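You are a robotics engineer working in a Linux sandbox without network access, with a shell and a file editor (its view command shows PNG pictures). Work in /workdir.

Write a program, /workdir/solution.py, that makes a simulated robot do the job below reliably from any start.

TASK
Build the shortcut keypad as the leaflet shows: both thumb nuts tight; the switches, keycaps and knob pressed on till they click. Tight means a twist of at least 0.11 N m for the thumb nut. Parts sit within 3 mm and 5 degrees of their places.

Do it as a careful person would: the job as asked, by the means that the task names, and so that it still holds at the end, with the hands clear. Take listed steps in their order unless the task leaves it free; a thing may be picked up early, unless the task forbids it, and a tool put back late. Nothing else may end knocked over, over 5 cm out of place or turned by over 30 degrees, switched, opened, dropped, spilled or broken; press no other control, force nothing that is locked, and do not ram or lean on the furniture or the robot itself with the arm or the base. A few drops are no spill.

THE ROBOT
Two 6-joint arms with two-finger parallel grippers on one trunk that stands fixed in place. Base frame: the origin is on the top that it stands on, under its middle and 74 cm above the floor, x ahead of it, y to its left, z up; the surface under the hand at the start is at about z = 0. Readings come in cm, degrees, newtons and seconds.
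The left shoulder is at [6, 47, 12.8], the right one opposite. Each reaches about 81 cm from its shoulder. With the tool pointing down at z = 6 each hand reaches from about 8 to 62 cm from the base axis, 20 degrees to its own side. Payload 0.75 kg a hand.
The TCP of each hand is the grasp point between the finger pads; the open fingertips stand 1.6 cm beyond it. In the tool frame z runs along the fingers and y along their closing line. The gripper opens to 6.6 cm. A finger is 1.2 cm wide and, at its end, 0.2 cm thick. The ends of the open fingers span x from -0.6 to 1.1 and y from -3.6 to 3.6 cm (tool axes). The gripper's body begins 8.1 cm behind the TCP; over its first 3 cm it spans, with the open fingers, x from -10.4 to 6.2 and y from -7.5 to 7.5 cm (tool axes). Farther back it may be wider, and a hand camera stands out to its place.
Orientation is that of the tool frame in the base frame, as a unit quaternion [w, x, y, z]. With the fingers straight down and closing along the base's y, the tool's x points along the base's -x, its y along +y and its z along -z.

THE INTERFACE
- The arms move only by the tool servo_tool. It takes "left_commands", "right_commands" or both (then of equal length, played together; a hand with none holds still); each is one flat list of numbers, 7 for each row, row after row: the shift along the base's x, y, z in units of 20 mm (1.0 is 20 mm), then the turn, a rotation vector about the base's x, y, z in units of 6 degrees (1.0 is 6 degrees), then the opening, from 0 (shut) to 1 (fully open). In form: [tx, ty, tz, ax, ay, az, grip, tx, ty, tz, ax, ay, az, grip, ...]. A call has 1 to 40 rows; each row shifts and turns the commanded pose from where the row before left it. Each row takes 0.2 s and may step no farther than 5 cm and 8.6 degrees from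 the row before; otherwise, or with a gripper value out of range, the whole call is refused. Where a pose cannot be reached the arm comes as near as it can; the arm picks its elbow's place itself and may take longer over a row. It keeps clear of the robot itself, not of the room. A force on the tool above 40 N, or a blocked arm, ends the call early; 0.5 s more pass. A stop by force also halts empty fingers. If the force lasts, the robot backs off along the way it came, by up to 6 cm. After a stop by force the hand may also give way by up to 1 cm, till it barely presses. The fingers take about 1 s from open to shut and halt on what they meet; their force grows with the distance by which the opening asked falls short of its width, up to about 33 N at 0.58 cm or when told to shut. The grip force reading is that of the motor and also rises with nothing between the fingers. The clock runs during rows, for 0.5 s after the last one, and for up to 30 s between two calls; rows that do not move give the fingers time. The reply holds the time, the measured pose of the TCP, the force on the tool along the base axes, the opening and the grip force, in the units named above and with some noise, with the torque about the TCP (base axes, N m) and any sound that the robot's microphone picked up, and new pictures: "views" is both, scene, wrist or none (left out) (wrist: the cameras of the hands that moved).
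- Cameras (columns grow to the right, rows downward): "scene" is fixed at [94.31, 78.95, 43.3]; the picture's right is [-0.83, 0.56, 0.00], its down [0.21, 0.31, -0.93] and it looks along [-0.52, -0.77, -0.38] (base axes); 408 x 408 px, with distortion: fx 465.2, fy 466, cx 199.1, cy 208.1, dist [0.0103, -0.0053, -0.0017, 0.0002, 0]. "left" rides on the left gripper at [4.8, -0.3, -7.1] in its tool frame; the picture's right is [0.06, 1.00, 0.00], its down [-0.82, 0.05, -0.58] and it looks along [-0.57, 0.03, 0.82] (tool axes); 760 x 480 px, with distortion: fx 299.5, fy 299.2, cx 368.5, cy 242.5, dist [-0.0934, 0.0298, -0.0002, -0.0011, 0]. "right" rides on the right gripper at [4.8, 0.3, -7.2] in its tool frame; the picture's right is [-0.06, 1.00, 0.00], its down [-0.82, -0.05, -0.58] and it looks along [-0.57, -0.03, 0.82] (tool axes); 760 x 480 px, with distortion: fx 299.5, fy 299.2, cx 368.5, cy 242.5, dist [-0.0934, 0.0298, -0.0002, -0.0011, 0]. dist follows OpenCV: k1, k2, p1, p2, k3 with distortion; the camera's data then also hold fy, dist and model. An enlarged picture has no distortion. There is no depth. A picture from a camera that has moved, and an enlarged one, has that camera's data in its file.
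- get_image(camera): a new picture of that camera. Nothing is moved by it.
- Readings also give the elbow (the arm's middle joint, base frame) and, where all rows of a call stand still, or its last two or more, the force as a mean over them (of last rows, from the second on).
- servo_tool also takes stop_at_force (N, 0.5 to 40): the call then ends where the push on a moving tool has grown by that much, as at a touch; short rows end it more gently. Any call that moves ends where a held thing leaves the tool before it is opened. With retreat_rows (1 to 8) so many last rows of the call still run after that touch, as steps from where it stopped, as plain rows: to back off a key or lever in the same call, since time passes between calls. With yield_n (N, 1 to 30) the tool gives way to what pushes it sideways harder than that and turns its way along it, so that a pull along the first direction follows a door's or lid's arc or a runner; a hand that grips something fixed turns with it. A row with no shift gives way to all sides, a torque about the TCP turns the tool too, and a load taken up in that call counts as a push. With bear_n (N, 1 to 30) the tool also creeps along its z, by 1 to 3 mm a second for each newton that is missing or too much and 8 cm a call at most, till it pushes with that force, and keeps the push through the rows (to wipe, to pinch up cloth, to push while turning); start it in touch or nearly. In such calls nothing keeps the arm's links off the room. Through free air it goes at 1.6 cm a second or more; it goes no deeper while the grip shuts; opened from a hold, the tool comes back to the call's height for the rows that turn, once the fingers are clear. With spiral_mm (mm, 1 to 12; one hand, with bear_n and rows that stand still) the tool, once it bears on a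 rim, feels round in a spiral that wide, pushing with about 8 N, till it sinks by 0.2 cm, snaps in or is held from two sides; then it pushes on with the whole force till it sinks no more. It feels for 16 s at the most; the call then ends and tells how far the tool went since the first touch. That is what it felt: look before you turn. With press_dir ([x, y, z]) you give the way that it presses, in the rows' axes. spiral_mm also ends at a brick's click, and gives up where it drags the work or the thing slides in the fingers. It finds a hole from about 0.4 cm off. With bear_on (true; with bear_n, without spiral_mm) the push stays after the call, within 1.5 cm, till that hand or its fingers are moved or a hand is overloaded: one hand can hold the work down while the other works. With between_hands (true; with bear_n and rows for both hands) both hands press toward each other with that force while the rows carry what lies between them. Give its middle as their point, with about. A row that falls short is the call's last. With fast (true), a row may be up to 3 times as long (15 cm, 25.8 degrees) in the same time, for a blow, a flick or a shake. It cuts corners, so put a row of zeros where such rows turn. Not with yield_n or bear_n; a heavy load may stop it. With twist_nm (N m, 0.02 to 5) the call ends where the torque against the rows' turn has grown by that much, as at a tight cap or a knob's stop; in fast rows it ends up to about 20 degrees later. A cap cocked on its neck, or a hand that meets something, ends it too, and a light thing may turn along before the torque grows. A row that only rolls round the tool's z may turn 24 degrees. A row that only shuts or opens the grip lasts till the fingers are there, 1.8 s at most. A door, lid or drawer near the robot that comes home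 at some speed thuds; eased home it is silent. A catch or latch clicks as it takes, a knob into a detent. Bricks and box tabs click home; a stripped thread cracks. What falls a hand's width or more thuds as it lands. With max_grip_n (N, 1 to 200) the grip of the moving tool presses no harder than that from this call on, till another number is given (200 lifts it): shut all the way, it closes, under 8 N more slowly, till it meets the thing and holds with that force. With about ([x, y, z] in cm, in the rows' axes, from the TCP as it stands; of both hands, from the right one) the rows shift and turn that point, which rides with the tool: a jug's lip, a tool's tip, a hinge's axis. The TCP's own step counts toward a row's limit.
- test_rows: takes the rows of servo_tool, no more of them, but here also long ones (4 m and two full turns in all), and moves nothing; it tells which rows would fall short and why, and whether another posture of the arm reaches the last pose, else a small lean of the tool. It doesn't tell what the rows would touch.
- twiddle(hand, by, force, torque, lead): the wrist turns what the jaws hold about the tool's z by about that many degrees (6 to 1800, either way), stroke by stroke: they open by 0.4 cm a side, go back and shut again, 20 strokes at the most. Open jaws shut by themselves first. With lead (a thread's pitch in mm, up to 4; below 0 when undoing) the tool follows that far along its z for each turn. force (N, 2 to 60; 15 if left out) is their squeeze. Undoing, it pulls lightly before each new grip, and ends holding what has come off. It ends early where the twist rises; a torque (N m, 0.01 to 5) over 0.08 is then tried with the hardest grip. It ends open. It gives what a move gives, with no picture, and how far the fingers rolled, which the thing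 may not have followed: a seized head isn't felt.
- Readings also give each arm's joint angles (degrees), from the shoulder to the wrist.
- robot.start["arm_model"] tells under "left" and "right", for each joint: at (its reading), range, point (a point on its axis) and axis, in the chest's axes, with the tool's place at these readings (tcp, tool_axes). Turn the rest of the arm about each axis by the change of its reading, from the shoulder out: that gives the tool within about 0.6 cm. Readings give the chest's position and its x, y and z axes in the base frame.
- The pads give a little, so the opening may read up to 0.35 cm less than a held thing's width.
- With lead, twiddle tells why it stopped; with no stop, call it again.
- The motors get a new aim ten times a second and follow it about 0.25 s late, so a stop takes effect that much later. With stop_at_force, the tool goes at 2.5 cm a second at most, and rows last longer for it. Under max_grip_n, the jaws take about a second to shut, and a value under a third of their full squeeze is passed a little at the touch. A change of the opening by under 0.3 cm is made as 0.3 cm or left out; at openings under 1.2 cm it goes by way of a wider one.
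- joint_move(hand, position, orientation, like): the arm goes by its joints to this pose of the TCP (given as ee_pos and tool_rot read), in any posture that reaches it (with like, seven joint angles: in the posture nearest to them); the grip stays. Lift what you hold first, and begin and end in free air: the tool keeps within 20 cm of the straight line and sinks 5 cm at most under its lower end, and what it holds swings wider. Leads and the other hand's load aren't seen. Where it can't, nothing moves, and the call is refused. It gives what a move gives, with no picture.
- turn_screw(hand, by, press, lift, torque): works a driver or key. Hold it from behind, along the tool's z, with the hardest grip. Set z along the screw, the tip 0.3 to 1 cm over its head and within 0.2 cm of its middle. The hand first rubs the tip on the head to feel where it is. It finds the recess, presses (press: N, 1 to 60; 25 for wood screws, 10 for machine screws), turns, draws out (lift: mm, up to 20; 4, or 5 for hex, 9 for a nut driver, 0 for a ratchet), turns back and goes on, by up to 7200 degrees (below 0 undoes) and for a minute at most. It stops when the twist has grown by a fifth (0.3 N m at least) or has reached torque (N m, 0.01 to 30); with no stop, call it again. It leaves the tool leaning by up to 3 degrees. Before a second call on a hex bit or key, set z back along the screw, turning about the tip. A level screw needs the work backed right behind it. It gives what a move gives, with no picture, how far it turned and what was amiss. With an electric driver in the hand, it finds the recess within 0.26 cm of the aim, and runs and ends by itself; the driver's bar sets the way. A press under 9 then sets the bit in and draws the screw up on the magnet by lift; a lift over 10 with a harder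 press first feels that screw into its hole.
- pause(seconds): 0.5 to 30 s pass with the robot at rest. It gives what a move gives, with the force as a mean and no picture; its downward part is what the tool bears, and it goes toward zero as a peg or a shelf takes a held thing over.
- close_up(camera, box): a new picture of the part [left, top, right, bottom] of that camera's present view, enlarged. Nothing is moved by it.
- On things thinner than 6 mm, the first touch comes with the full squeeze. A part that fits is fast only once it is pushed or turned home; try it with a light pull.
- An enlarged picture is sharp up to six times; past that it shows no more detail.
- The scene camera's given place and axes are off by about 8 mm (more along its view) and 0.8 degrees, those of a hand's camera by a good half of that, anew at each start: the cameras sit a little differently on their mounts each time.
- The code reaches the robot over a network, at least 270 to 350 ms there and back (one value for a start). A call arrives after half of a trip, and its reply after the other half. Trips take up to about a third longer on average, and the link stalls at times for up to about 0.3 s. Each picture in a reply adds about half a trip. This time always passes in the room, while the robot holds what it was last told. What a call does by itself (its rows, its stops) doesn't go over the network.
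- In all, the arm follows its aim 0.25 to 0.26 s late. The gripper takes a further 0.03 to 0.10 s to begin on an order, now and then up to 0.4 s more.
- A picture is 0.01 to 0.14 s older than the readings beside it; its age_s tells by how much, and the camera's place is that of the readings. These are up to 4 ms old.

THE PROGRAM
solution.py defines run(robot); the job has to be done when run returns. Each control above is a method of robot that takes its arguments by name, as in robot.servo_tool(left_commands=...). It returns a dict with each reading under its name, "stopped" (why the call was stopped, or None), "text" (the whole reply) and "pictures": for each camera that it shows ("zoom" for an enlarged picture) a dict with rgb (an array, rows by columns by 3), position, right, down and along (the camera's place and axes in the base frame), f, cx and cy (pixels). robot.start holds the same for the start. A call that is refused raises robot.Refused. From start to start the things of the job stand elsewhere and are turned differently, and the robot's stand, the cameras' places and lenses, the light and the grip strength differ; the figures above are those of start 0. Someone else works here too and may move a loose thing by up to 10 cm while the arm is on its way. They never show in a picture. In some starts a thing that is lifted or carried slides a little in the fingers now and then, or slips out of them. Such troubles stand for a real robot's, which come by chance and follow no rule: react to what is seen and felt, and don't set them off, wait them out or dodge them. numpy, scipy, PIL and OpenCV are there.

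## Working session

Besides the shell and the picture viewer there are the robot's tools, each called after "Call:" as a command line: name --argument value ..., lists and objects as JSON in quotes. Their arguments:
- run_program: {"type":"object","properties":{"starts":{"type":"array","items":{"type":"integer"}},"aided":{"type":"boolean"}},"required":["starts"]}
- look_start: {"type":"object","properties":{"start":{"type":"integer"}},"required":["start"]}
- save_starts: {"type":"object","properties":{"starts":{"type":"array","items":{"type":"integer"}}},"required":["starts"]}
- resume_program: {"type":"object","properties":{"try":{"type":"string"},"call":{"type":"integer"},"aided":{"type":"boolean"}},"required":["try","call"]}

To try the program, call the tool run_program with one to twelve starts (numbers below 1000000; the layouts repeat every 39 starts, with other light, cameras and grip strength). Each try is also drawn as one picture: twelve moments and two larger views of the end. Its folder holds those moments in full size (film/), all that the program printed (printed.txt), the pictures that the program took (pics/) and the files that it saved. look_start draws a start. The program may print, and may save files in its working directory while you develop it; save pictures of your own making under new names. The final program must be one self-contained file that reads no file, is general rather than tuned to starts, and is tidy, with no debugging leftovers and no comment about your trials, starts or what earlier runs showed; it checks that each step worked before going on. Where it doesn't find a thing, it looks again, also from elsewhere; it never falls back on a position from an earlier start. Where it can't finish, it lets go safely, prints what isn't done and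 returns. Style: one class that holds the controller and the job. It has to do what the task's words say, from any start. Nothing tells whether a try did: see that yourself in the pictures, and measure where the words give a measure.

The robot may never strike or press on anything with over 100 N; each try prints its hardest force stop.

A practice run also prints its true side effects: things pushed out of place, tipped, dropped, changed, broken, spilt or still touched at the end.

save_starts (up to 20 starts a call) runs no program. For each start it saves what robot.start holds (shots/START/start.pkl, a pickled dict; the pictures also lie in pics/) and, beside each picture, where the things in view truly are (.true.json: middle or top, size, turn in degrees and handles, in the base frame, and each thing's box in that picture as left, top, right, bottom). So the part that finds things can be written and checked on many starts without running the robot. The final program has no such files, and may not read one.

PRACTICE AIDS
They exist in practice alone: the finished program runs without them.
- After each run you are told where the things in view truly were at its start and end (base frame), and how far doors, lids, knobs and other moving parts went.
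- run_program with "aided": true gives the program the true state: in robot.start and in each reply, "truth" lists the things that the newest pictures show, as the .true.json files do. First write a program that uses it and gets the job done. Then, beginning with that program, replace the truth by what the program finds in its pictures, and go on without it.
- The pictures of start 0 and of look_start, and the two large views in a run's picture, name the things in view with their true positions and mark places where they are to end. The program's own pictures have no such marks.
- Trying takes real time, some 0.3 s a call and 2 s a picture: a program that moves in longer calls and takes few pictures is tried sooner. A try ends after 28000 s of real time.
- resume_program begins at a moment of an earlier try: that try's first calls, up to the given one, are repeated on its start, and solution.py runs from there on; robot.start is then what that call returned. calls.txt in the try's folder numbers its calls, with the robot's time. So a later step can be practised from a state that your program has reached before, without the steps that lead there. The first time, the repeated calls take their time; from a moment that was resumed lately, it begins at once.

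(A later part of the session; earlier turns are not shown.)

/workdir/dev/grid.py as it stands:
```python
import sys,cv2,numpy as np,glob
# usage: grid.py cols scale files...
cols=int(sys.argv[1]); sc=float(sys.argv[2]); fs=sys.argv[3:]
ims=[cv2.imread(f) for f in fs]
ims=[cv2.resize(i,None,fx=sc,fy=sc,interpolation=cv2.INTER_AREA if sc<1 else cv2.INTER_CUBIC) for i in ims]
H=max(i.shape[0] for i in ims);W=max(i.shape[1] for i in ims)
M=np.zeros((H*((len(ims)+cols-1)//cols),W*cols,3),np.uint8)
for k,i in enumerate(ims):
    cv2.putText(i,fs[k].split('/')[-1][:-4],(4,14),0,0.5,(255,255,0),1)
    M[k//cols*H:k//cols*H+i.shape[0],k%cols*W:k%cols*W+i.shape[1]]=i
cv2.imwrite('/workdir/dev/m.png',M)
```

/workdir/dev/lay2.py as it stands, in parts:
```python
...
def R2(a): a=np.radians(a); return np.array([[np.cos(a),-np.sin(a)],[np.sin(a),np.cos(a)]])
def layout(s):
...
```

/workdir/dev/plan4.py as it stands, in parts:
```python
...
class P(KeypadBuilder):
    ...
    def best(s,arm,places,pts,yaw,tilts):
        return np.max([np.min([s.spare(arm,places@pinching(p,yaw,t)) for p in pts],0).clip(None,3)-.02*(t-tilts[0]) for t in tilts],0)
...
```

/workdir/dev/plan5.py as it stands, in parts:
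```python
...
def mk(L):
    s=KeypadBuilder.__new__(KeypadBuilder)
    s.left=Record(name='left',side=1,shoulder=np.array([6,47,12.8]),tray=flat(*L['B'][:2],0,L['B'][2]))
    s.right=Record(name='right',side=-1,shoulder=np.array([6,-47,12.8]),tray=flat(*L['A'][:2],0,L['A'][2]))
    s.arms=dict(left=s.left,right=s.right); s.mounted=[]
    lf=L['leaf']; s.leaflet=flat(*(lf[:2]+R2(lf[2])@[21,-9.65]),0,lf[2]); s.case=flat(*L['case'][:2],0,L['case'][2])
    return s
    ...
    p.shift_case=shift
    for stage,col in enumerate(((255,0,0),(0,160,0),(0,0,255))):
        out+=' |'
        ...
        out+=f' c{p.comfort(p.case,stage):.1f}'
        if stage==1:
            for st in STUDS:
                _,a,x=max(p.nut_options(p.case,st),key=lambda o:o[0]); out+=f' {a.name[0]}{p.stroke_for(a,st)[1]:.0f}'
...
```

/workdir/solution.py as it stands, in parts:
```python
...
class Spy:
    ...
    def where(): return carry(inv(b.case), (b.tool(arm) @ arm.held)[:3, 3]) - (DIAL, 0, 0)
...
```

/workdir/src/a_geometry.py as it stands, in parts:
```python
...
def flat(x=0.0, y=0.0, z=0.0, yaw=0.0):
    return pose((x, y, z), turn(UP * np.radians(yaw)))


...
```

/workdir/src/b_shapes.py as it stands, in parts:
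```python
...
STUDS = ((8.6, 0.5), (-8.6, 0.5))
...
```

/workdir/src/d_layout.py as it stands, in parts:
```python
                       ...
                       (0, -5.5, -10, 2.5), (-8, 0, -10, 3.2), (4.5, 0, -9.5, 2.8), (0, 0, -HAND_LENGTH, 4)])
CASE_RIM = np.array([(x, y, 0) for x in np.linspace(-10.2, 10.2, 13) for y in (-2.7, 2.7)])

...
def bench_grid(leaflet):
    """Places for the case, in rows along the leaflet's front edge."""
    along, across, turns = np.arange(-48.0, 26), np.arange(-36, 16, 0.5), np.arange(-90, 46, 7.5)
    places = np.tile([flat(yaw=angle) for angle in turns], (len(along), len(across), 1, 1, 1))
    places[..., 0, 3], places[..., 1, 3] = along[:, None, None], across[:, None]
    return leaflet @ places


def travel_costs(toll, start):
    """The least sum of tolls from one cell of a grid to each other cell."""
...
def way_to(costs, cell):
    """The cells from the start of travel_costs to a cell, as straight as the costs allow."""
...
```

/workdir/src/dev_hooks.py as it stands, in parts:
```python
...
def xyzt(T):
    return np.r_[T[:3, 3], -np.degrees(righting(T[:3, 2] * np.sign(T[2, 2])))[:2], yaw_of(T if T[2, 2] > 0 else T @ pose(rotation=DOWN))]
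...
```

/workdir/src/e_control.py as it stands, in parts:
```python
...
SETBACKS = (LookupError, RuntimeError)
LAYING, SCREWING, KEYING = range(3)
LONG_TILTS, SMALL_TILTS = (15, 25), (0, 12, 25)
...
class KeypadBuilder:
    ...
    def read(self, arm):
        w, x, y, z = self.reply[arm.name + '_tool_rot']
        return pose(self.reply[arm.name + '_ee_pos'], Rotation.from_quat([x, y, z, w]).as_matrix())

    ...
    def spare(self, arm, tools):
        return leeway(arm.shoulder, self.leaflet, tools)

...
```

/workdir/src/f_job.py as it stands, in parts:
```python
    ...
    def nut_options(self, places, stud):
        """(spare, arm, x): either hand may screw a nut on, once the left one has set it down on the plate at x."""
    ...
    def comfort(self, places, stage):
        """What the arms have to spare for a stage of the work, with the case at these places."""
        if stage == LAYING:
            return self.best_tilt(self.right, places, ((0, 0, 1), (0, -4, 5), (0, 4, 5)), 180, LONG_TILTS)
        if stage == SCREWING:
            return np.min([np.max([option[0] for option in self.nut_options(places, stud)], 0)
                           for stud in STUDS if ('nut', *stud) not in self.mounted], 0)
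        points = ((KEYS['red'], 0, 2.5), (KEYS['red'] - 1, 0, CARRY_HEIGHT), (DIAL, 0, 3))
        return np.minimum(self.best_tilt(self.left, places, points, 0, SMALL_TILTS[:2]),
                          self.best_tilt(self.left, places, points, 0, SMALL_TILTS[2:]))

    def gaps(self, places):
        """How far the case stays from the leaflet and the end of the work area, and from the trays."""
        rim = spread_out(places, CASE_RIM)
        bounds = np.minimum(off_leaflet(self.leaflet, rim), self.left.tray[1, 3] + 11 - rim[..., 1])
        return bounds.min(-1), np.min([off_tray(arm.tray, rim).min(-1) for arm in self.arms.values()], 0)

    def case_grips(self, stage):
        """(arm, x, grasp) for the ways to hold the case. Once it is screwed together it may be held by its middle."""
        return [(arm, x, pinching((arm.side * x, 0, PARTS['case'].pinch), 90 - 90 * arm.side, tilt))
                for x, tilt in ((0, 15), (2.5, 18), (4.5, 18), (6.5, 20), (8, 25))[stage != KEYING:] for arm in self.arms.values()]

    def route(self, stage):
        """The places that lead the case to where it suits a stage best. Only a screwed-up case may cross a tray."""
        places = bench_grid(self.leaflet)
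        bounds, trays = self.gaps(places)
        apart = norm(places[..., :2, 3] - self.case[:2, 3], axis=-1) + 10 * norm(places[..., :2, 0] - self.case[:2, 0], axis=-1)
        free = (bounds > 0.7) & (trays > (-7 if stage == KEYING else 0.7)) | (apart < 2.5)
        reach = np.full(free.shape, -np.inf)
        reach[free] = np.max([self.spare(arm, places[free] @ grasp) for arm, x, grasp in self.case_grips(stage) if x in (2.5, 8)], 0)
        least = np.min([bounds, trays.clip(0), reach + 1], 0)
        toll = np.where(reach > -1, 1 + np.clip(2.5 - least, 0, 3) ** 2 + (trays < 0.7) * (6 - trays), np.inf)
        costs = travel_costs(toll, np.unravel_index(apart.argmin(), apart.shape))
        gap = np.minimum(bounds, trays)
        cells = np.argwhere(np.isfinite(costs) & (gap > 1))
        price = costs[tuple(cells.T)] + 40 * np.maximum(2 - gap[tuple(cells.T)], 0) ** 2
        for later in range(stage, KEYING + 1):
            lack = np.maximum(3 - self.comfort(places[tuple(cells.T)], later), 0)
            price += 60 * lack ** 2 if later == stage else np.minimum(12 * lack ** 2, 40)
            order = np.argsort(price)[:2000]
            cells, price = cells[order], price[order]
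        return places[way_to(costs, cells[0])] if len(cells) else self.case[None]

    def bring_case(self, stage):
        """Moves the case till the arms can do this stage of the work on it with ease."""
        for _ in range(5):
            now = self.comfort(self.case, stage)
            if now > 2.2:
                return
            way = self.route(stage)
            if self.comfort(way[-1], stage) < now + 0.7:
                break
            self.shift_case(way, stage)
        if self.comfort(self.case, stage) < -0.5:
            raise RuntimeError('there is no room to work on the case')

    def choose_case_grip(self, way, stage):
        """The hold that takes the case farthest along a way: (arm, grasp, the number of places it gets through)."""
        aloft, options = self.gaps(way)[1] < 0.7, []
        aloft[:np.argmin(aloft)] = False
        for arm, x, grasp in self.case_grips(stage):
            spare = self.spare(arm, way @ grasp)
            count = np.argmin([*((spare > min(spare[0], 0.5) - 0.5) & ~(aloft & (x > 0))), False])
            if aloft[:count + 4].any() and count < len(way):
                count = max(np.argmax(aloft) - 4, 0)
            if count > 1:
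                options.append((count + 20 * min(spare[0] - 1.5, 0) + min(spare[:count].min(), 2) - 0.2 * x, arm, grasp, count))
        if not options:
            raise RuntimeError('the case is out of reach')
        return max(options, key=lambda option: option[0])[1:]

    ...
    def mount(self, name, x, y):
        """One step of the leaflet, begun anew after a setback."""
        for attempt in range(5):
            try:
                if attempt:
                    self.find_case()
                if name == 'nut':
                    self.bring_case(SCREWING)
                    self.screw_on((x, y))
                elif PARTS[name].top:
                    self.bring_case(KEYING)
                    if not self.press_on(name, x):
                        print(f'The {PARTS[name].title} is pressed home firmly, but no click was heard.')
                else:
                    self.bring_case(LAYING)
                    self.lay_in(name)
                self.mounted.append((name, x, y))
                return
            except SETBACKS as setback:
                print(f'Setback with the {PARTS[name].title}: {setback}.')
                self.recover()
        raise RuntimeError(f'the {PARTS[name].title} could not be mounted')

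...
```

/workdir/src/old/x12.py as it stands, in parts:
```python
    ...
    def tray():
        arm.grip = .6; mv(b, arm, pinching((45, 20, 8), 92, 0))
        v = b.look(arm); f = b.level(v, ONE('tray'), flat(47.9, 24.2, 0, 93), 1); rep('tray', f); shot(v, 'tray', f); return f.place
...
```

```bash
cd /workdir; df -h . | tail -1; du -sh runs; ls runs/022_start1 | head -30; ls runs/022_start1/pics | head; cat runs/022_start1/calls.txt | tail -5; cat dev/lib.py dev/truth.py; ls src/old; cat src/old/xcommon.py | head -60
```

```text
/dev/vda        252G  2.0G   80G   3% /
417M	runs
calls.txt
film
film.png
log.pkl
pics
printed.txt
solution.py
state539.pkl
state563.pkl
v489_sight.jpg
v489_sight.pkl
v501_sight.jpg
v501_sight.pkl
v514_sight.jpg
v514_sight.pkl
v519_sight.jpg
v519_sight.pkl
v524_sight.jpg
v524_sight.pkl
v532_sight.jpg
v532_sight.pkl
v540_knob_down.jpg
v540_knob_down.pkl
v561_knob_pressed.jpg
v561_knob_pressed.pkl
541_left.json
541_left.png
550_left.json
550_left.png
552_left.json
552_left.png
563_left.json
563_left.png
565_left.json
565_left.png
559 929.6 s servo_tool
560 929.9 s get_image
561 930.5 s close_up
562 933.2 s servo_tool
563 933.6 s get_image
import glob
exec(''.join(open(f).read() for f in sorted(glob.glob('/workdir/src/[a-z]_*.py')))+open('/workdir/src/dev_hooks.py').read())
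import json,numpy as np
def truth(s):
    T={}
    for c in ['scene','left','right']:
        for t in json.load(open(f'/workdir/shots/{s}/pics/000_{c}.true.json'))['things']:
            T.setdefault(t['name'],{})[tuple(t['centre'])]=t
    return {k:[(*t['centre'][:2],t['yaw']) for t in v.values()] for k,v in T.items()}
x1.py
x10.py
x11.py
x12.py
x13.py
x2.py
x3.py
x4.py
x5.py
x6.py
x7.py
x8.py
x9.py
xcommon.py
ONE = lambda n: [(SHAPES[n], np.eye(4))]
def tru(b, *names):
    T = things(b.robot.truth)
    for n in names:
        for t in T.get(n, []): print('      truth', n, t['centre'], t['yaw'], t['tilt'])
def mv(b, arm, *goals, tag='', **k):
    b.move(arm, *goals, **k)
    print('   mv', len(LOG), tag, b.reply['t'], 'err', dsix(goals[-1], b.tool(arm)), 'F', b.reply[arm.name + '_contact_force'])
def st(b, arm, goal, tol=.05, tries=8, **kk):
    n = len(LOG); errs = []; m = b.move
    def spy(*a, **k):
        r = m(*a, **k); errs.append(dsix(goal, b.tool(arm))[[0, 1, 2, 5]] * [10, 10, 10, 1]); return r
    b.move = spy; ok = b.settle(arm, goal, tol, tries, **kk); del b.move
    print('   st', len(LOG), ok, b.reply['t'], ' '.join('(%.1f %.1f %.1f %.1f)' % tuple(e) for e in errs), dsix(goal, b.tool(arm))[3:])
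def rep(tag, f): print(' fit', len(LOG), tag, xyzt(f.place), f'share {f.share:.2f} n {f.count}')
def held(b, v, name, spread=(.1, .03, .1, 1, 2, .5), others=()):
    arm = v.arm
    g = fit(v, ONE(name), arm.eye @ arm.held, np.array(spread), v.blockers, reaches=(8, 5, 3, 2.5, 2)); g.place = v.pose @ g.pose
    if g.share > .5: arm.held = inv(arm.eye) @ g.pose
    return g
def tour(b, arm, case, group, tag, spots):
    for x, y, z, yaw, tilt in spots:
        b.move(arm, pinching(carry(case, (x, y, z)), yaw_of(case) + yaw, tilt))
        v = b.look(arm); f = b.level(v, group, case, .7); rep(tag, f); shot(v, tag, f)
STACK = ONE('case') + [(SHAPES['plate'], flat(z=1.8))]
def say(b):
    print('   ' + ' | '.join(l for l in b.reply['text'].split('\n') if not l.startswith(('right', 'chest', 'left_joint', 'left_elbow'))))
def sight(b, arm, name=None, slack=.5):
    v = b.look(arm); others = []; fits = []
    if name:
        g = held(b, v, name, (.2, .03, .2, 1, 1, .01 if name in ('nut', 'knob') else 1)); others = [(SHAPES[name], g.place)]; rep('held', g); fits = [g]
    f = b.level(v, STACK, b.case, slack, others); rep('case', f); shot(v, 'sight', f, *fits)
    if f.share > .5: b.case = flat(*f.place[:2, 3], 0, yaw_of(f.place))
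def roll(b, arm, angle, step=24, hold=0, **k):
    n = int(np.ceil(abs(angle) / step)); axis = arm.aim[:3, 2]; before = b.reply[arm.name + '_joint angles'][-1]
    rows = [[0, 0, 0, *(axis * angle / n / 6), arm.grip]] * n + [[0] * 6 + [arm.grip]] * hold
    b.call('servo_tool', **{arm.name + '_commands': [float(x) for r in rows for x in r]}, **k)
    done = b.reply[arm.name + '_joint angles'][-1] - before
    arm.aim = arm.aim @ flat(yaw=done if b.reply['stopped'] else angle)
    print('   roll', len(LOG), b.reply['t'], angle, round(done, 1), xyzt(b.tool(arm)), 'F', b.reply[arm.name + '_contact_force'], 'M', b.reply[arm.name + '_moment'], 'op', b.opening(arm))
def brief(b, arm, *names):
    v = b.look(arm); T = things(b.robot.truth)
    print('        ', [(t['centre'], t['yaw'], t['tilt']) for n in names for t in T.get(n, []) if t['centre'][0] < 39])
    return v
def pick(b, name, place, grip_z, width, h0=5):
    arm = b.left; arm.grip = (width + 1.3) / 6.6; round_ = name in ('nut', 'knob'); yaw = yaw_of(place)
    for h in (h0, 2):
        mv(b, arm, pinching(place[:3, 3] + UP * (grip_z + h), yaw))
        v = b.look(arm); f = b.locate(v, ONE(name), place, np.array([.5, .5, .2, .5, .5, .01 if round_ else 4])); rep(name, f); shot(v, name, f)
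        v = b.look(arm, place[:3, 3], 8); f = b.locate(v, ONE(name), f.place, np.array([.1, .1, .2, .5, .5, .01 if round_ else 2])); rep(name, f); shot(v, name + '_zoom', f)
        place = flat(*f.place[:2, 3], place[2, 3], yaw_of(f.place)); yaw = yaw_of(place)
    goal = pinching(place[:3, 3] + UP * grip_z, yaw)
    st(b, arm, goal, .12, height=.08)
    v = b.look(arm, place[:3, 3], 7); f = b.locate(v, ONE(name), place, np.array([.1, .1, .2, .5, .5, .01 if round_ else 2])); rep(name, f); shot(v, name + '_at', f)
    print('open', b.set_opening(arm, 0)); arm.held = inv(b.tool(arm)) @ place
    mv(b, arm, raised(goal, 5))
    v = b.look(arm, (b.tool(arm) @ arm.held)[:3, 3], 7); g = held(b, v, name, (.2, .2, .2, 2, 2, .01 if round_ else 2)); rep('held', g); shot(v, name + '_held', g); print(xyzt(arm.held))
def fit_in(b, name, true_name, x, hover, seat, width):
    arm = b.left
    def over(z, dx=0): return b.case @ flat(x + dx, 0, z) @ inv(arm.held)
```

```bash
cd /workdir/dev; time python3 plan5.py a 4 13 16 20 14 0 10 28 && python3 grid.py 4 1.6 /tmp/lay04.png /tmp/lay13.png /tmp/lay16.png /tmp/lay20.png /tmp/lay14.png /tmp/lay00.png /tmp/lay10.png /tmp/lay28.png
```

```text
 4 | c3.2 | r3:18/18 sp7.4,3.0 g1.9 c1.8 r150 r300 | r0:7/7 sp7.1,3.2 g1.1there is no room to work on the case c-3.8 7s
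13 | c3.2 | r3:27/27 sp5.4,1.9 g2.5 c1.6 r140 r240 | r0:7/7 sp2.7,2.7 g1.3there is no room to work on the case c-4.2 8s
16 | r3:3/3 sp4.2,4.2 g3.6 c3.2 | r3:17/17 sp7.4,7.4 g1.4there is no room to work on the case c-0.7 r130 r300 | r0:9/9 sp6.5,0.7 g1.2there is no room to work on the case c-4.5 9s
20 | r3:3/3 sp4.5,4.5 g2.5 c3.2 | r3:28/28 sp7.0,0.7 g1.2 c0.2 l120 r120 |there is no room to work on the case c-3.0 6s
14 | r5:6/6 sp1.9,1.9 g2.6 c3.0 | r3:22/22 sp6.2,3.4 g1.4 c1.9 l300 r300 | l0:6/6 sp3.7,1.6 g1.0 c-0.3 9s
 0 | l3:2/10 sp2.2,1.4 g3.8 r7:9/9 sp-3.7,-3.7 g2.5 c3.0 | r3:4/20 sp2.2,0.4 g2.0 l3:17/17 sp-1.1,-1.1 g2.0 c3.2 l270 l260 | c3.5 7s
10 | l3:8/14 sp6.5,0.6 g3.0 r8:5/7 sp-2.4,-2.5 g3.8 r3:3/3 sp3.0,2.6 g2.5 c2.9 | r3:8/12 sp2.6,0.7 g2.5 l3:5/5 sp1.7,1.7 g1.5 c3.0 l300 l240 | c3.5 8s
28 | l3:8/14 sp4.0,0.8 g3.4 r5:7/7 sp-2.3,-2.3 g1.7 c1.5 | r3:7/11 sp0.8,0.7 g1.8 l3:5/5 sp1.2,1.2 g2.0 c3.2 l300 l240 | l0:2/2 sp4.9,4.9 g2.0 c3.1 8s
real	1m1.221s
user	0m53.584s
sys	0m7.506s
```

View /workdir/dev/m.png

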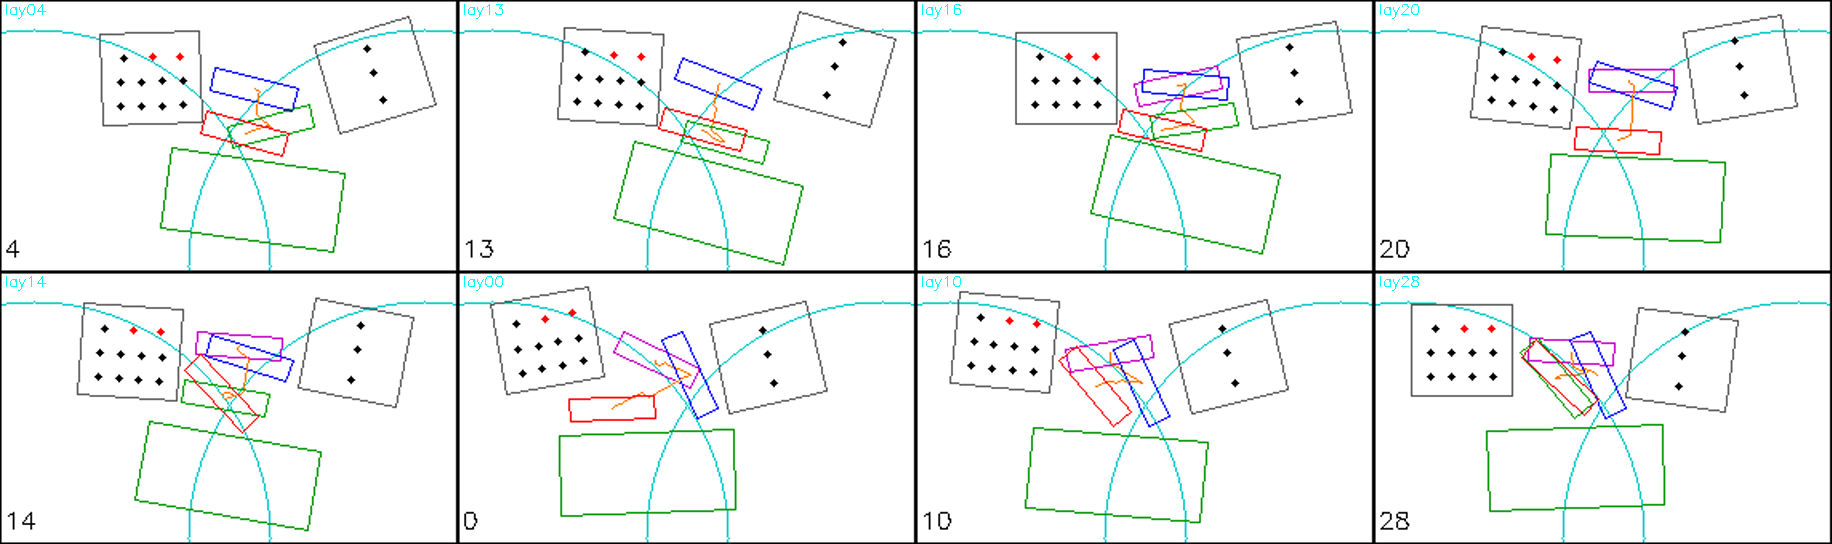

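```bash
cd /workdir/dev; cat > plan6.py <<'E'
from lib import *
from lay2 import layout,R2,drawlay,px,box
import sys
src=open('plan5.py').read(); exec(src[src.index('def mk'):src.index('ims=[]')])
for n in (4,13,16,20):
    L=layout(n); p=mk(L); print(n,'leaf',xyzt(p.leaflet),'B',L['B'])
    places=bench_grid(p.leaflet); b,t=p.gaps(places)
    ok=(b>1)&(t>1)
    c=np.full(ok.shape,-99.); c[ok]=p.comfort(places[ok],2)
    for k in range(0,19,2):
        i=np.unravel_index(c[...,k].argmax(),c.shape[:2]); P=places[i][k]
        print('  ',k,xyzt(P)[[0,1,5]],round(c[i][k],1),(c[...,k]>2.2).sum(), [round(float(p.spare(a,P@g)),1) for a,x,g in p.case_grips(2) if a is p.left])
E
python3 plan6.py
```

```text
4 leaf [34.48 13.95  0.   -0.   -0.   82.  ] B [51.28 18.82 92.  ]
   0 [24.34 24.47 -8.  ] 1.5 0 [1.5, 1.6, 2.7, 4.5, 4.9]
   2 [21.87 24.81  7.  ] -0.0 0 [3.1, 4.3, 5.3, 7.1, 8.8]
   4 [44.06 -0.52 22.  ] -7.9 0 [-4.1, -5.5, -6.3, -7.6, -9.1]
   6 [42.65 -3.35 37.  ] -5.1 0 [-3.8, -4.1, -4.4, -4.9, -5.5]
   8 [41.03 -4.13 52.  ] -5.1 0 [-1.8, -1.1, -0.8, -0.5, -0.2]
   10 [38.41 -4.78 67.  ] -4.7 0 [0.8, 2.5, 3.4, 4.5, 5.7]
   12 [37.42 -4.64 82.  ] -4.4 0 [2.6, 2.7, 2.7, 2.7, 2.7]
   14 [38.41 -4.78 97.  ] -5.2 0 [2.8, 2.9, 2.2, 1.4, 0.6]
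   16 [ 41.03  -4.13 112.  ] -6.2 0 [-0.1, 0.2, 0.4, 0.7, -1.0]
   18 [ 42.79  -2.36 127.  ] -5.8 0 [-4.6, -4.5, -4.5, -4.5, -4.9]
13 leaf [36.16 12.69  0.   -0.   -0.   75.  ] B [51.81 18.38 86.  ]
   0 [ 28.08  23.13 -15.  ] 0.0 0 [0.0, 0.7, 2.6, 3.2, 4.1]
   2 [29.09 24.93  0.  ] 1.5 0 [4.6, 6.9, 8.7, 9.9, 11.3]
   4 [44.42 -0.91 15.  ] -9.9 0 [-5.3, -7.0, -8.1, -9.5, -11.3]
   6 [42.93 -2.59 30.  ] -6.5 0 [-4.1, -4.9, -5.4, -6.2, -7.3]
   8 [40.97 -4.13 45.  ] -4.9 0 [-2.4, -2.2, -2.1, -2.2, -2.3]
   10 [39.26 -4.71 60.  ] -4.9 0 [-0.3, 0.9, 1.6, 2.3, 3.1]
   12 [39.04 -3.61 75.  ] -4.2 0 [2.0, 4.1, 4.7, 4.7, 4.7]
   14 [38.29 -4.45 90.  ] -4.9 0 [0.8, 2.5, 2.2, 1.4, 0.6]
   16 [ 40.71  -5.1  105.  ] -6.7 0 [1.0, 1.9, 2.8, 1.0, -0.4]
   18 [ 42.42  -4.52 120.  ] -7.3 0 [-2.7, -2.6, -2.5, -2.4, -4.9]
16 leaf [37.63  8.59  0.   -0.   -0.   77.  ] B [51.45 19.   90.  ]
   0 [ 28.9  21.9 -13. ] 3.5 28 [4.5, 4.6, 5.3, 7.0, 7.8]
   2 [29.12 22.87  2.  ] 3.5 34 [7.6, 9.1, 10.6, 12.6, 11.9]
   4 [28.63 22.98 17.  ] 3.1 14 [9.6, 12.2, 14.2, 16.3, 15.1]
   6 [24.55 20.85 32.  ] -0.3 0 [7.4, 10.7, 12.8, 15.3, 17.4]
   8 [43.92 -4.15 47.  ] -6.6 0 [-4.2, -3.9, -3.9, -3.9, -4.0]
   10 [41.26 -4.56 62.  ] -5.9 0 [-1.3, 0.0, 0.7, 1.5, 2.3]
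   12 [38.82 -4.   77.  ] -4.5 0 [0.7, 0.7, 0.7, 0.7, 0.7]
   14 [41.26 -4.56 92.  ] -6.4 0 [1.1, 2.9, 2.2, 1.4, 0.6]
   16 [ 43.7   -5.13 107.  ] -8.4 0 [-0.1, 2.7, 2.9, 2.4, 0.6]
   18 [ 45.38  -4.49 122.  ] -9.0 0 [-2.7, -2.6, -2.5, -2.4, -2.2]
20 leaf [33.24 12.67  0.   -0.   -0.   87.  ] B [51.5  18.59 83.  ]
   0 [29.32 23.89 -3.  ] 3.5 65 [6.7, 8.2, 9.4, 11.1, 11.5]
   2 [29.27 22.89 12.  ] 2.2 0 [7.0, 9.0, 10.9, 12.6, 13.5]
   4 [20.67 21.34 27.  ] -2.0 0 [3.6, 6.0, 8.1, 10.2, 11.7]
   6 [42.88 -3.86 42.  ] -5.7 0 [-3.8, -3.8, -3.9, -4.1, -4.5]
   8 [41.39 -3.78 57.  ] -5.2 0 [-1.2, -0.3, 0.2, 0.7, 1.2]
   10 [38.89 -3.65 72.  ] -4.1 0 [1.8, 3.8, 4.8, 6.1, 7.0]
   12 [36.39 -3.52 87.  ] -3.0 0 [0.7, 0.7, 0.7, 0.7, 0.7]
   14 [ 38.89  -3.65 102.  ] -4.6 0 [3.1, 2.9, 2.2, 1.4, 0.6]
   16 [ 41.39  -3.78 117.  ] -6.1 0 [-1.8, -1.6, -1.4, -1.3, -1.0]
   18 [ 42.99  -1.86 132.  ] -5.5 0 [-2.9, -2.7, -2.7, -2.6, -4.1]
```

```bash
cd /workdir; cp -r src /tmp/src_bak0; python3 - <<'E'
import re
p='src/e_control.py'; s=open(p).read()
s=s.replace("LAYING, SCREWING, KEYING = range(3)","LAYING, KEYING = 0, 3  # stages of the work; the two between them are the nuts")
open(p,'w').write(s)
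p='src/f_job.py'; s=open(p).read()
s=s.replace("""        if stage == SCREWING:
            return np.min([np.max([option[0] for option in self.nut_options(places, stud)], 0)
                           for stud in STUDS if ('nut', *stud) not in self.mounted], 0)
""","""        if stage < KEYING:
            return np.max([option[0] for option in self.nut_options(places, STUDS[stage - 1])], 0)
""")
a=s.index("    def route(self, stage):"); b=s.index("    def bring_case")
s=s[:a]+'''    def route(self, stage):
        """The places that lead the case to where it suits a stage best. Only a screwed-up case may cross a tray."""
        places = bench_grid(self.leaflet)
        bounds, trays = self.gaps(places)
        apart = norm(places[..., :2, 3] - self.case[:2, 3], axis=-1) + 10 * norm(places[..., :2, 0] - self.case[:2, 0], axis=-1)
        free = (bounds > 0.7) & ((trays > 0.7) | (stage == KEYING)) | (apart < 2.5)
        reach = np.full(free.shape, -np.inf)
        for arm, x, grasp in self.case_grips(stage):
            use = free & ((trays > 0.7) | (apart < 2.5) | (x == 0))
            reach[use] = np.maximum(reach[use], self.spare(arm, places[use] @ grasp))
        skew = np.broadcast_to(np.abs(BENCH_TURNS).clip(None, 45), free.shape)
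        least = np.min([bounds, trays.clip(0), reach], 0)
        toll = np.where(reach > 0, 1 + skew / 15 + np.clip(2.5 - least, 0, 3) ** 2 + 0.3 * (0.7 - trays).clip(0), np.inf)
        costs = travel_costs(toll, np.unravel_index(apart.argmin(), apart.shape))
        gap = np.minimum(bounds, trays)
        cells = np.argwhere(np.isfinite(costs) & (gap > 1))
        price = (costs + 40 * np.maximum(2 - gap, 0) ** 2 + skew)[tuple(cells.T)]
        for later in range(stage, KEYING + 1):
            lack = np.maximum(3 - self.comfort(places[tuple(cells.T)], later), 0)
            price += 100 * lack ** 2 if later == stage else np.minimum(12 * lack ** 2, 40)
            order = np.argsort(price)[:2000]
            cells, price = cells[order], price[order]
        return places[way_to(costs, cells[0])] if len(cells) else self.case[None]

'''+s[b:]
s=s.replace("self.bring_case(SCREWING)","self.bring_case(1 + STUDS.index((x, y)))")
s=s.replace("""            if count > 1:
                options.append""","""            if count > 1 and spare[0] > -0.5:
                options.append""")
open(p,'w').write(s)
p='src/d_layout.py'; s=open(p).read()
s=s.replace("""    along, across, turns = np.arange(-48.0, 26), np.arange(-36, 16, 0.5), np.arange(-90, 46, 7.5)
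    places = np.tile([flat(yaw=angle) for angle in turns],""","""    along, across = np.arange(-48.0, 26), np.arange(-36, 16, 0.5)
    places = np.tile([flat(yaw=angle) for angle in BENCH_TURNS],""")
s=s.replace("CASE_RIM =","BENCH_TURNS = np.arange(-90, 46, 7.5)\nCASE_RIM =")
open(p,'w').write(s)
p='dev/plan5.py'; s=open(p).read()
s=s.replace("((255,0,0),(0,160,0),(0,0,255))","((255,0,0),(0,200,0),(0,100,100),(0,0,255))")
s=s.replace("""        if stage==1:
            for st in STUDS:""","""        if stage in (1,2):
            for st in STUDS[stage-1:stage]:""")
open(p,'w').write(s)
E
cd dev; (python3 plan5.py a 4 13 16 20 > /tmp/o1 &  python3 plan5.py a 14 0 10 28 >/tmp/o2; wait); cat /tmp/o1 /tmp/o2; python3 grid.py 4 1.6 /tmp/lay04.png /tmp/lay13.png /tmp/lay16.png /tmp/lay20.png /tmp/lay14.png /tmp/lay00.png /tmp/lay10.png /tmp/lay28.png
```

```text
 4 | c3.2 | r3:26/26 sp7.4,1.4 g1.6 c1.8 r220 | r3:4/4 sp1.4,1.4 g1.6 c3.3 r240 | l0:62/62 sp-0.2,-0.2 g-9.5 c3.4 6s
13 | c3.2 | r3:27/27 sp5.4,2.7 g2.5 c1.6 r140 | r3:4/4 sp2.7,2.7 g2.5 c3.3 r250 | l0:63/63 sp-0.2,-0.2 g-9.8 c1.5 9s
16 | r3:4/4 sp4.2,4.2 g2.9 c3.2 | r3:15/15 sp6.7,6.7 g1.4there is no room to work on the case c-0.7 r130 | r3:5/5 sp7.7,5.1 g1.1 c2.4 r300 |the case is out of reach c-8.5 8s
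20 | r3:23/23 sp4.5,4.5 g2.4 c3.0 | l3:8/8 sp2.0,0.7 g1.2 c0.2 l120 | l3:4/4 sp0.7,0.7 g1.2 c3.2 r250 | l0:54/54 sp2.0,0.1 g-8.1 c3.5 8s
14 | r5:28/28 sp1.9,1.9 g1.5 c3.2 | c1.9 l300 | c3.0 r300 | l0:58/58 sp3.5,0.1 g-9.8 c2.0 7s
 0 | l3:19/19 sp2.2,2.2 g1.6 c3.0 | l3:16/16 sp2.9,2.9 g2.5 c3.5 l270 | c3.2 l260 | c3.5 3s
10 | l3:24/24 sp6.5,5.4 g1.9 c3.2 | l3:7/7 sp5.4,3.4 g2.9 c3.5 l270 | l3:8/8 sp3.4,2.1 g1.3 c2.9 l300 | c3.0 5s
28 | l3:22/22 sp4.0,4.0 g1.2 c1.5 | c3.5 l300 | l3:10/10 sp6.5,2.1 g1.0 c3.0 l300 | c3.0 5s
```

View /workdir/dev/m.png

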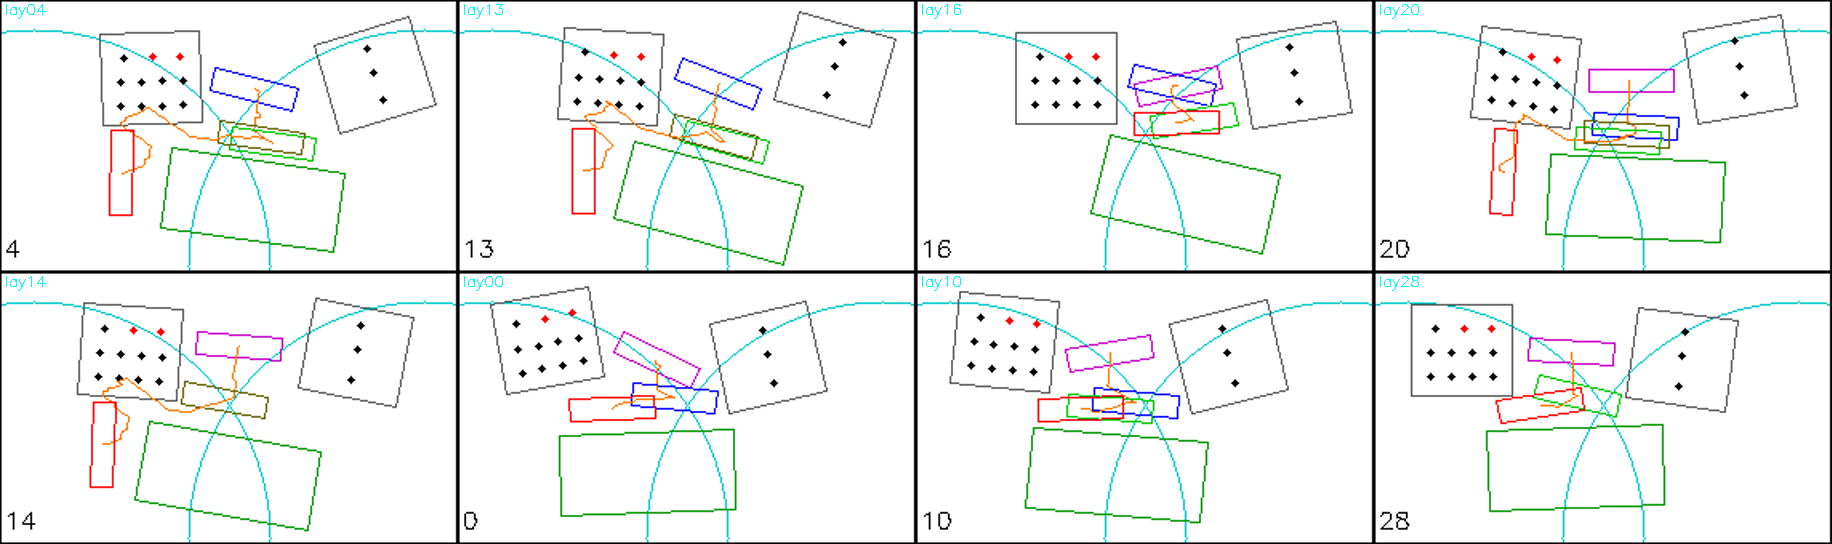

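```bash
cd /workdir
grep -n "state 171" -B12 runs/017_start1/printed.txt | tail -30; sed -n 168,173p runs/017_start1/calls.txt
cat > solution.py <<'E'
import numpy as np
def run(robot):
    def go(dz, grip, n=3):
        r = robot.servo_tool(left_commands=[0,0,dz/2/n,0,0,0,grip]*n+[0,0,0,0,0,0,grip]*3, views='wrist')
        T = r['truth']['things'] if isinstance(r['truth'], dict) else r['truth']
        print(dz, grip, r['left_ee_pos'], r['left_opening'], r['left_contact_force'], r.get('heard'), r['stopped'], [(t['centre'], t['yaw'], t['tilt']) for t in T if t['name'] in ('thumb nut','keypad case') and t['centre'][0] < 40])
    go(0, 0); go(0, .6, 6); go(3, .6); go(0, .6, 10); go(-3, .6); go(0, 0, 6); go(1, 0); go(1, 0); go(-2, 0); go(0, .6, 6); go(3, .6)
E
```

```text
15-   mv 166  312.9 err [-0.03  0.09  0.04 -0.16 -0.28 -0.23] F [1.7, -1.9, 4.3]
16-   t: 312.9 | left_ee_pos: [31.67, 11.55, 5.14] | left_tool_rot: [0.026, 0.71, -0.704, -0.012] | left_contact_force: [1.7, -1.9, 4.3] | left_mean force: [2.04, -2.12, 4.15] | left_moment: [0.24, 0.17, -0.06] | left_opening: 2.4 | left_finger_force: 27.3 | left joints allow a turn about the tool's z of: [310.0, -30.0]
17-      truth thumb nut [53.6, 17.3, 1.1] 93.0 0
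18-      truth thumb nut [31.7, 11.0, 3.9] -176.0 0
19-   mv 168  315.5 err [-0.02  0.1   0.3  -0.17 -0.12 -0.07] F [-7.9, 9.5, 4.1]
20-   t: 315.5 | left_ee_pos: [31.68, 11.56, 5.1] | left_tool_rot: [0.027, 0.711, -0.703, -0.013] | left_contact_force: [-7.9, 9.5, 4.1] | left_mean force: [-7.26, 8.82, 4.34] | left_moment: [0.09, 0.06, -0.04] | left_opening: 2.4 | left_finger_force: 27.3 | left joints allow a turn about the tool's z of: [310.0, -30.0]
21-      truth thumb nut [53.6, 17.3, 1.1] 93.0 0
22-      truth thumb nut [31.7, 11.0, 3.8] -176.0 0
23-   mv 170  318.2 err [ 0.03  0.03  0.59 -0.25 -0.2  -0.07] F [-2.8, 6.2, 9.1]
24-   t: 318.2 | left_ee_pos: [31.73, 11.49, 5.09] | left_tool_rot: [0.027, 0.711, -0.703, -0.012] | left_contact_force: [-2.8, 6.2, 9.1] | left_mean force: [-3.09, 6.59, 9.31] | left_moment: [0.33, 0.27, -0.03] | left_opening: 2.4 | left_finger_force: 27.1 | left joints allow a turn about the tool's z of: [310.0, -30.0]
25-      truth thumb nut [53.6, 17.3, 1.1] 93.0 0
26-      truth thumb nut [31.8, 11.0, 3.8] -176.0 1
27:== state 171 nut down t 318.2
168 315.5 s servo_tool
169 315.9 s get_image
170 318.2 s servo_tool
171 318.6 s get_image
172 366.9 s twiddle
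173 367.2 s get_image
```

Call:
resume_program --try "017_start1" --call 171 --aided true

```text
start 1: the program ran to its end; ended at 348 s after 11 calls; force stops 0; side effects: none; picture: runs/023_start1/film.png
truly, at the start (base frame, cm): keypad case middle [43.8, -1.9, 1.6], turned 89.0 degrees; brass weight middle [52.7, -28.0, 0.9], turned 90.0 degrees; keypad board middle [46.7, -27.9, 2.0], turned 90.0 degrees; switch plate middle [39.5, -27.9, 1.5], turned 90.0 degrees; thumb nut middle [53.6, 17.3, 1.1], turned 93.0 degrees; thumb nut middle [53.2, 23.8, 1.1], turned 93.0 degrees; key switch middle [47.7, 16.4, 1.2], turned 93.0 degrees; key switch middle [47.4, 21.4, 1.2], turned 93.0 degrees; key switch middle [47.1, 26.4, 1.2], turned 93.0 degrees; key switch middle [46.8, 31.4, 1.2], turned 93.0 degrees; red keycap middle [41.3, 26.1, 1.0], turned 93.0 degrees; yellow keycap middle [41.9, 16.1, 1.0], turned 93.0 degrees; green keycap middle [41.0, 31.0, 1.0], turned 93.0 degrees; blue keycap middle [41.6, 21.1, 1.0], turned 93.0 degrees; volume knob middle [52.8, 30.8, 1.3], turned 93.0 degrees; leaflet middle [16.0, 0.8, 13.3], turned 90.0 degrees
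truly, at the end (base frame, cm): keypad case middle [32.3, 19.4, 1.6], turned 91.0 degrees; keypad board middle [32.2, 19.5, 2.3], turned 91.0 degrees; switch plate middle [32.3, 19.5, 2.0], turned 91.0 degrees; thumb nut middle [53.6, 17.3, 1.1], turned 93.0 degrees; thumb nut middle [31.9, 10.8, 3.6], turned -172.0 degrees; key switch middle [47.7, 16.4, 1.2], turned 93.0 degrees; key switch middle [47.4, 21.4, 1.2], turned 93.0 degrees; key switch middle [47.1, 26.4, 1.2], turned 93.0 degrees; key switch middle [46.8, 31.4, 1.2], turned 93.0 degrees; red keycap middle [41.3, 26.1, 1.0], turned 93.0 degrees; yellow keycap middle [41.9, 16.1, 1.0], turned 93.0 degrees; green keycap middle [41.0, 31.0, 1.0], turned 93.0 degrees; blue keycap middle [41.6, 21.1, 1.0], turned 93.0 degrees; volume knob middle [52.8, 30.8, 1.3], turned 93.0 degrees; keypad board tray middle [45.9, -27.9, 0.7], turned 90.0 degrees; leaflet middle [16.0, 0.8, 13.3], turned 90.0 degrees
0 0 [31.77, 11.4, 4.82] 2.38 [-0.5, 4.0, 6.4] None None [([32.2, 19.5, 1.6], 91.0, 0), ([31.8, 10.9, 3.6], -175.0, 0)]
0 0.6 [31.74, 11.34, 4.64] 3.98 [-3.6, 5.8, 1.0] None None [([32.2, 19.5, 1.6], 91.0, 0), ([31.8, 10.9, 3.6], -175.0, 0)]
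3 0.6 [31.59, 11.47, 5.94] 3.98 [-1.5, 0.7, -5.2] None None [([32.2, 19.5, 1.6], 91.0, 0), ([31.8, 10.9, 3.6], -175.0, 0)]
0 0.6 [31.68, 11.4, 6.12] 3.98 [-0.1, 0.1, -4.7] None None [([32.2, 19.5, 1.6], 91.0, 0), ([31.8, 10.9, 3.6], -175.0, 0)]
-3 0.6 [31.89, 11.14, 5.06] 3.98 [1.8, -1.8, 3.0] None None [([32.2, 19.5, 1.6], 91.0, 0), ([31.8, 10.9, 3.6], -175.0, 0)]
0 0 [31.86, 11.17, 4.94] 2.35 [-0.6, 1.8, 6.6] None None [([32.3, 19.5, 1.6], 91.0, 0), ([31.9, 10.9, 3.6], -174.0, 0)]
1 0 [31.58, 11.4, 4.99] 2.33 [-5.1, 6.8, -3.4] None None [([32.1, 19.7, 1.6], 90.0, 0), ([31.6, 11.1, 3.6], -174.0, 0)]
1 0 [31.44, 11.5, 5.27] 2.33 [-2.1, 4.4, -5.7] None None [([32.1, 19.8, 1.8], 90.0, 1), ([31.5, 11.3, 3.9], -174.0, 1)]
-2 0 [31.84, 11.05, 4.94] 2.31 [1.4, -3.0, 10.6] None None [([32.3, 19.4, 1.6], 91.0, 0), ([31.9, 10.8, 3.6], -172.0, 0)]
0 0.6 [31.8, 11.06, 4.76] 3.92 [1.4, -1.6, 3.4] None None [([32.3, 19.4, 1.6], 91.0, 0), ([31.9, 10.8, 3.6], -172.0, 0)]
3 0.6 [31.45, 11.47, 6.04] 3.92 [-0.6, 0.6, -6.2] None None [([32.3, 19.4, 1.6], 91.0, 0), ([31.9, 10.8, 3.6], -172.0, 0)]
```

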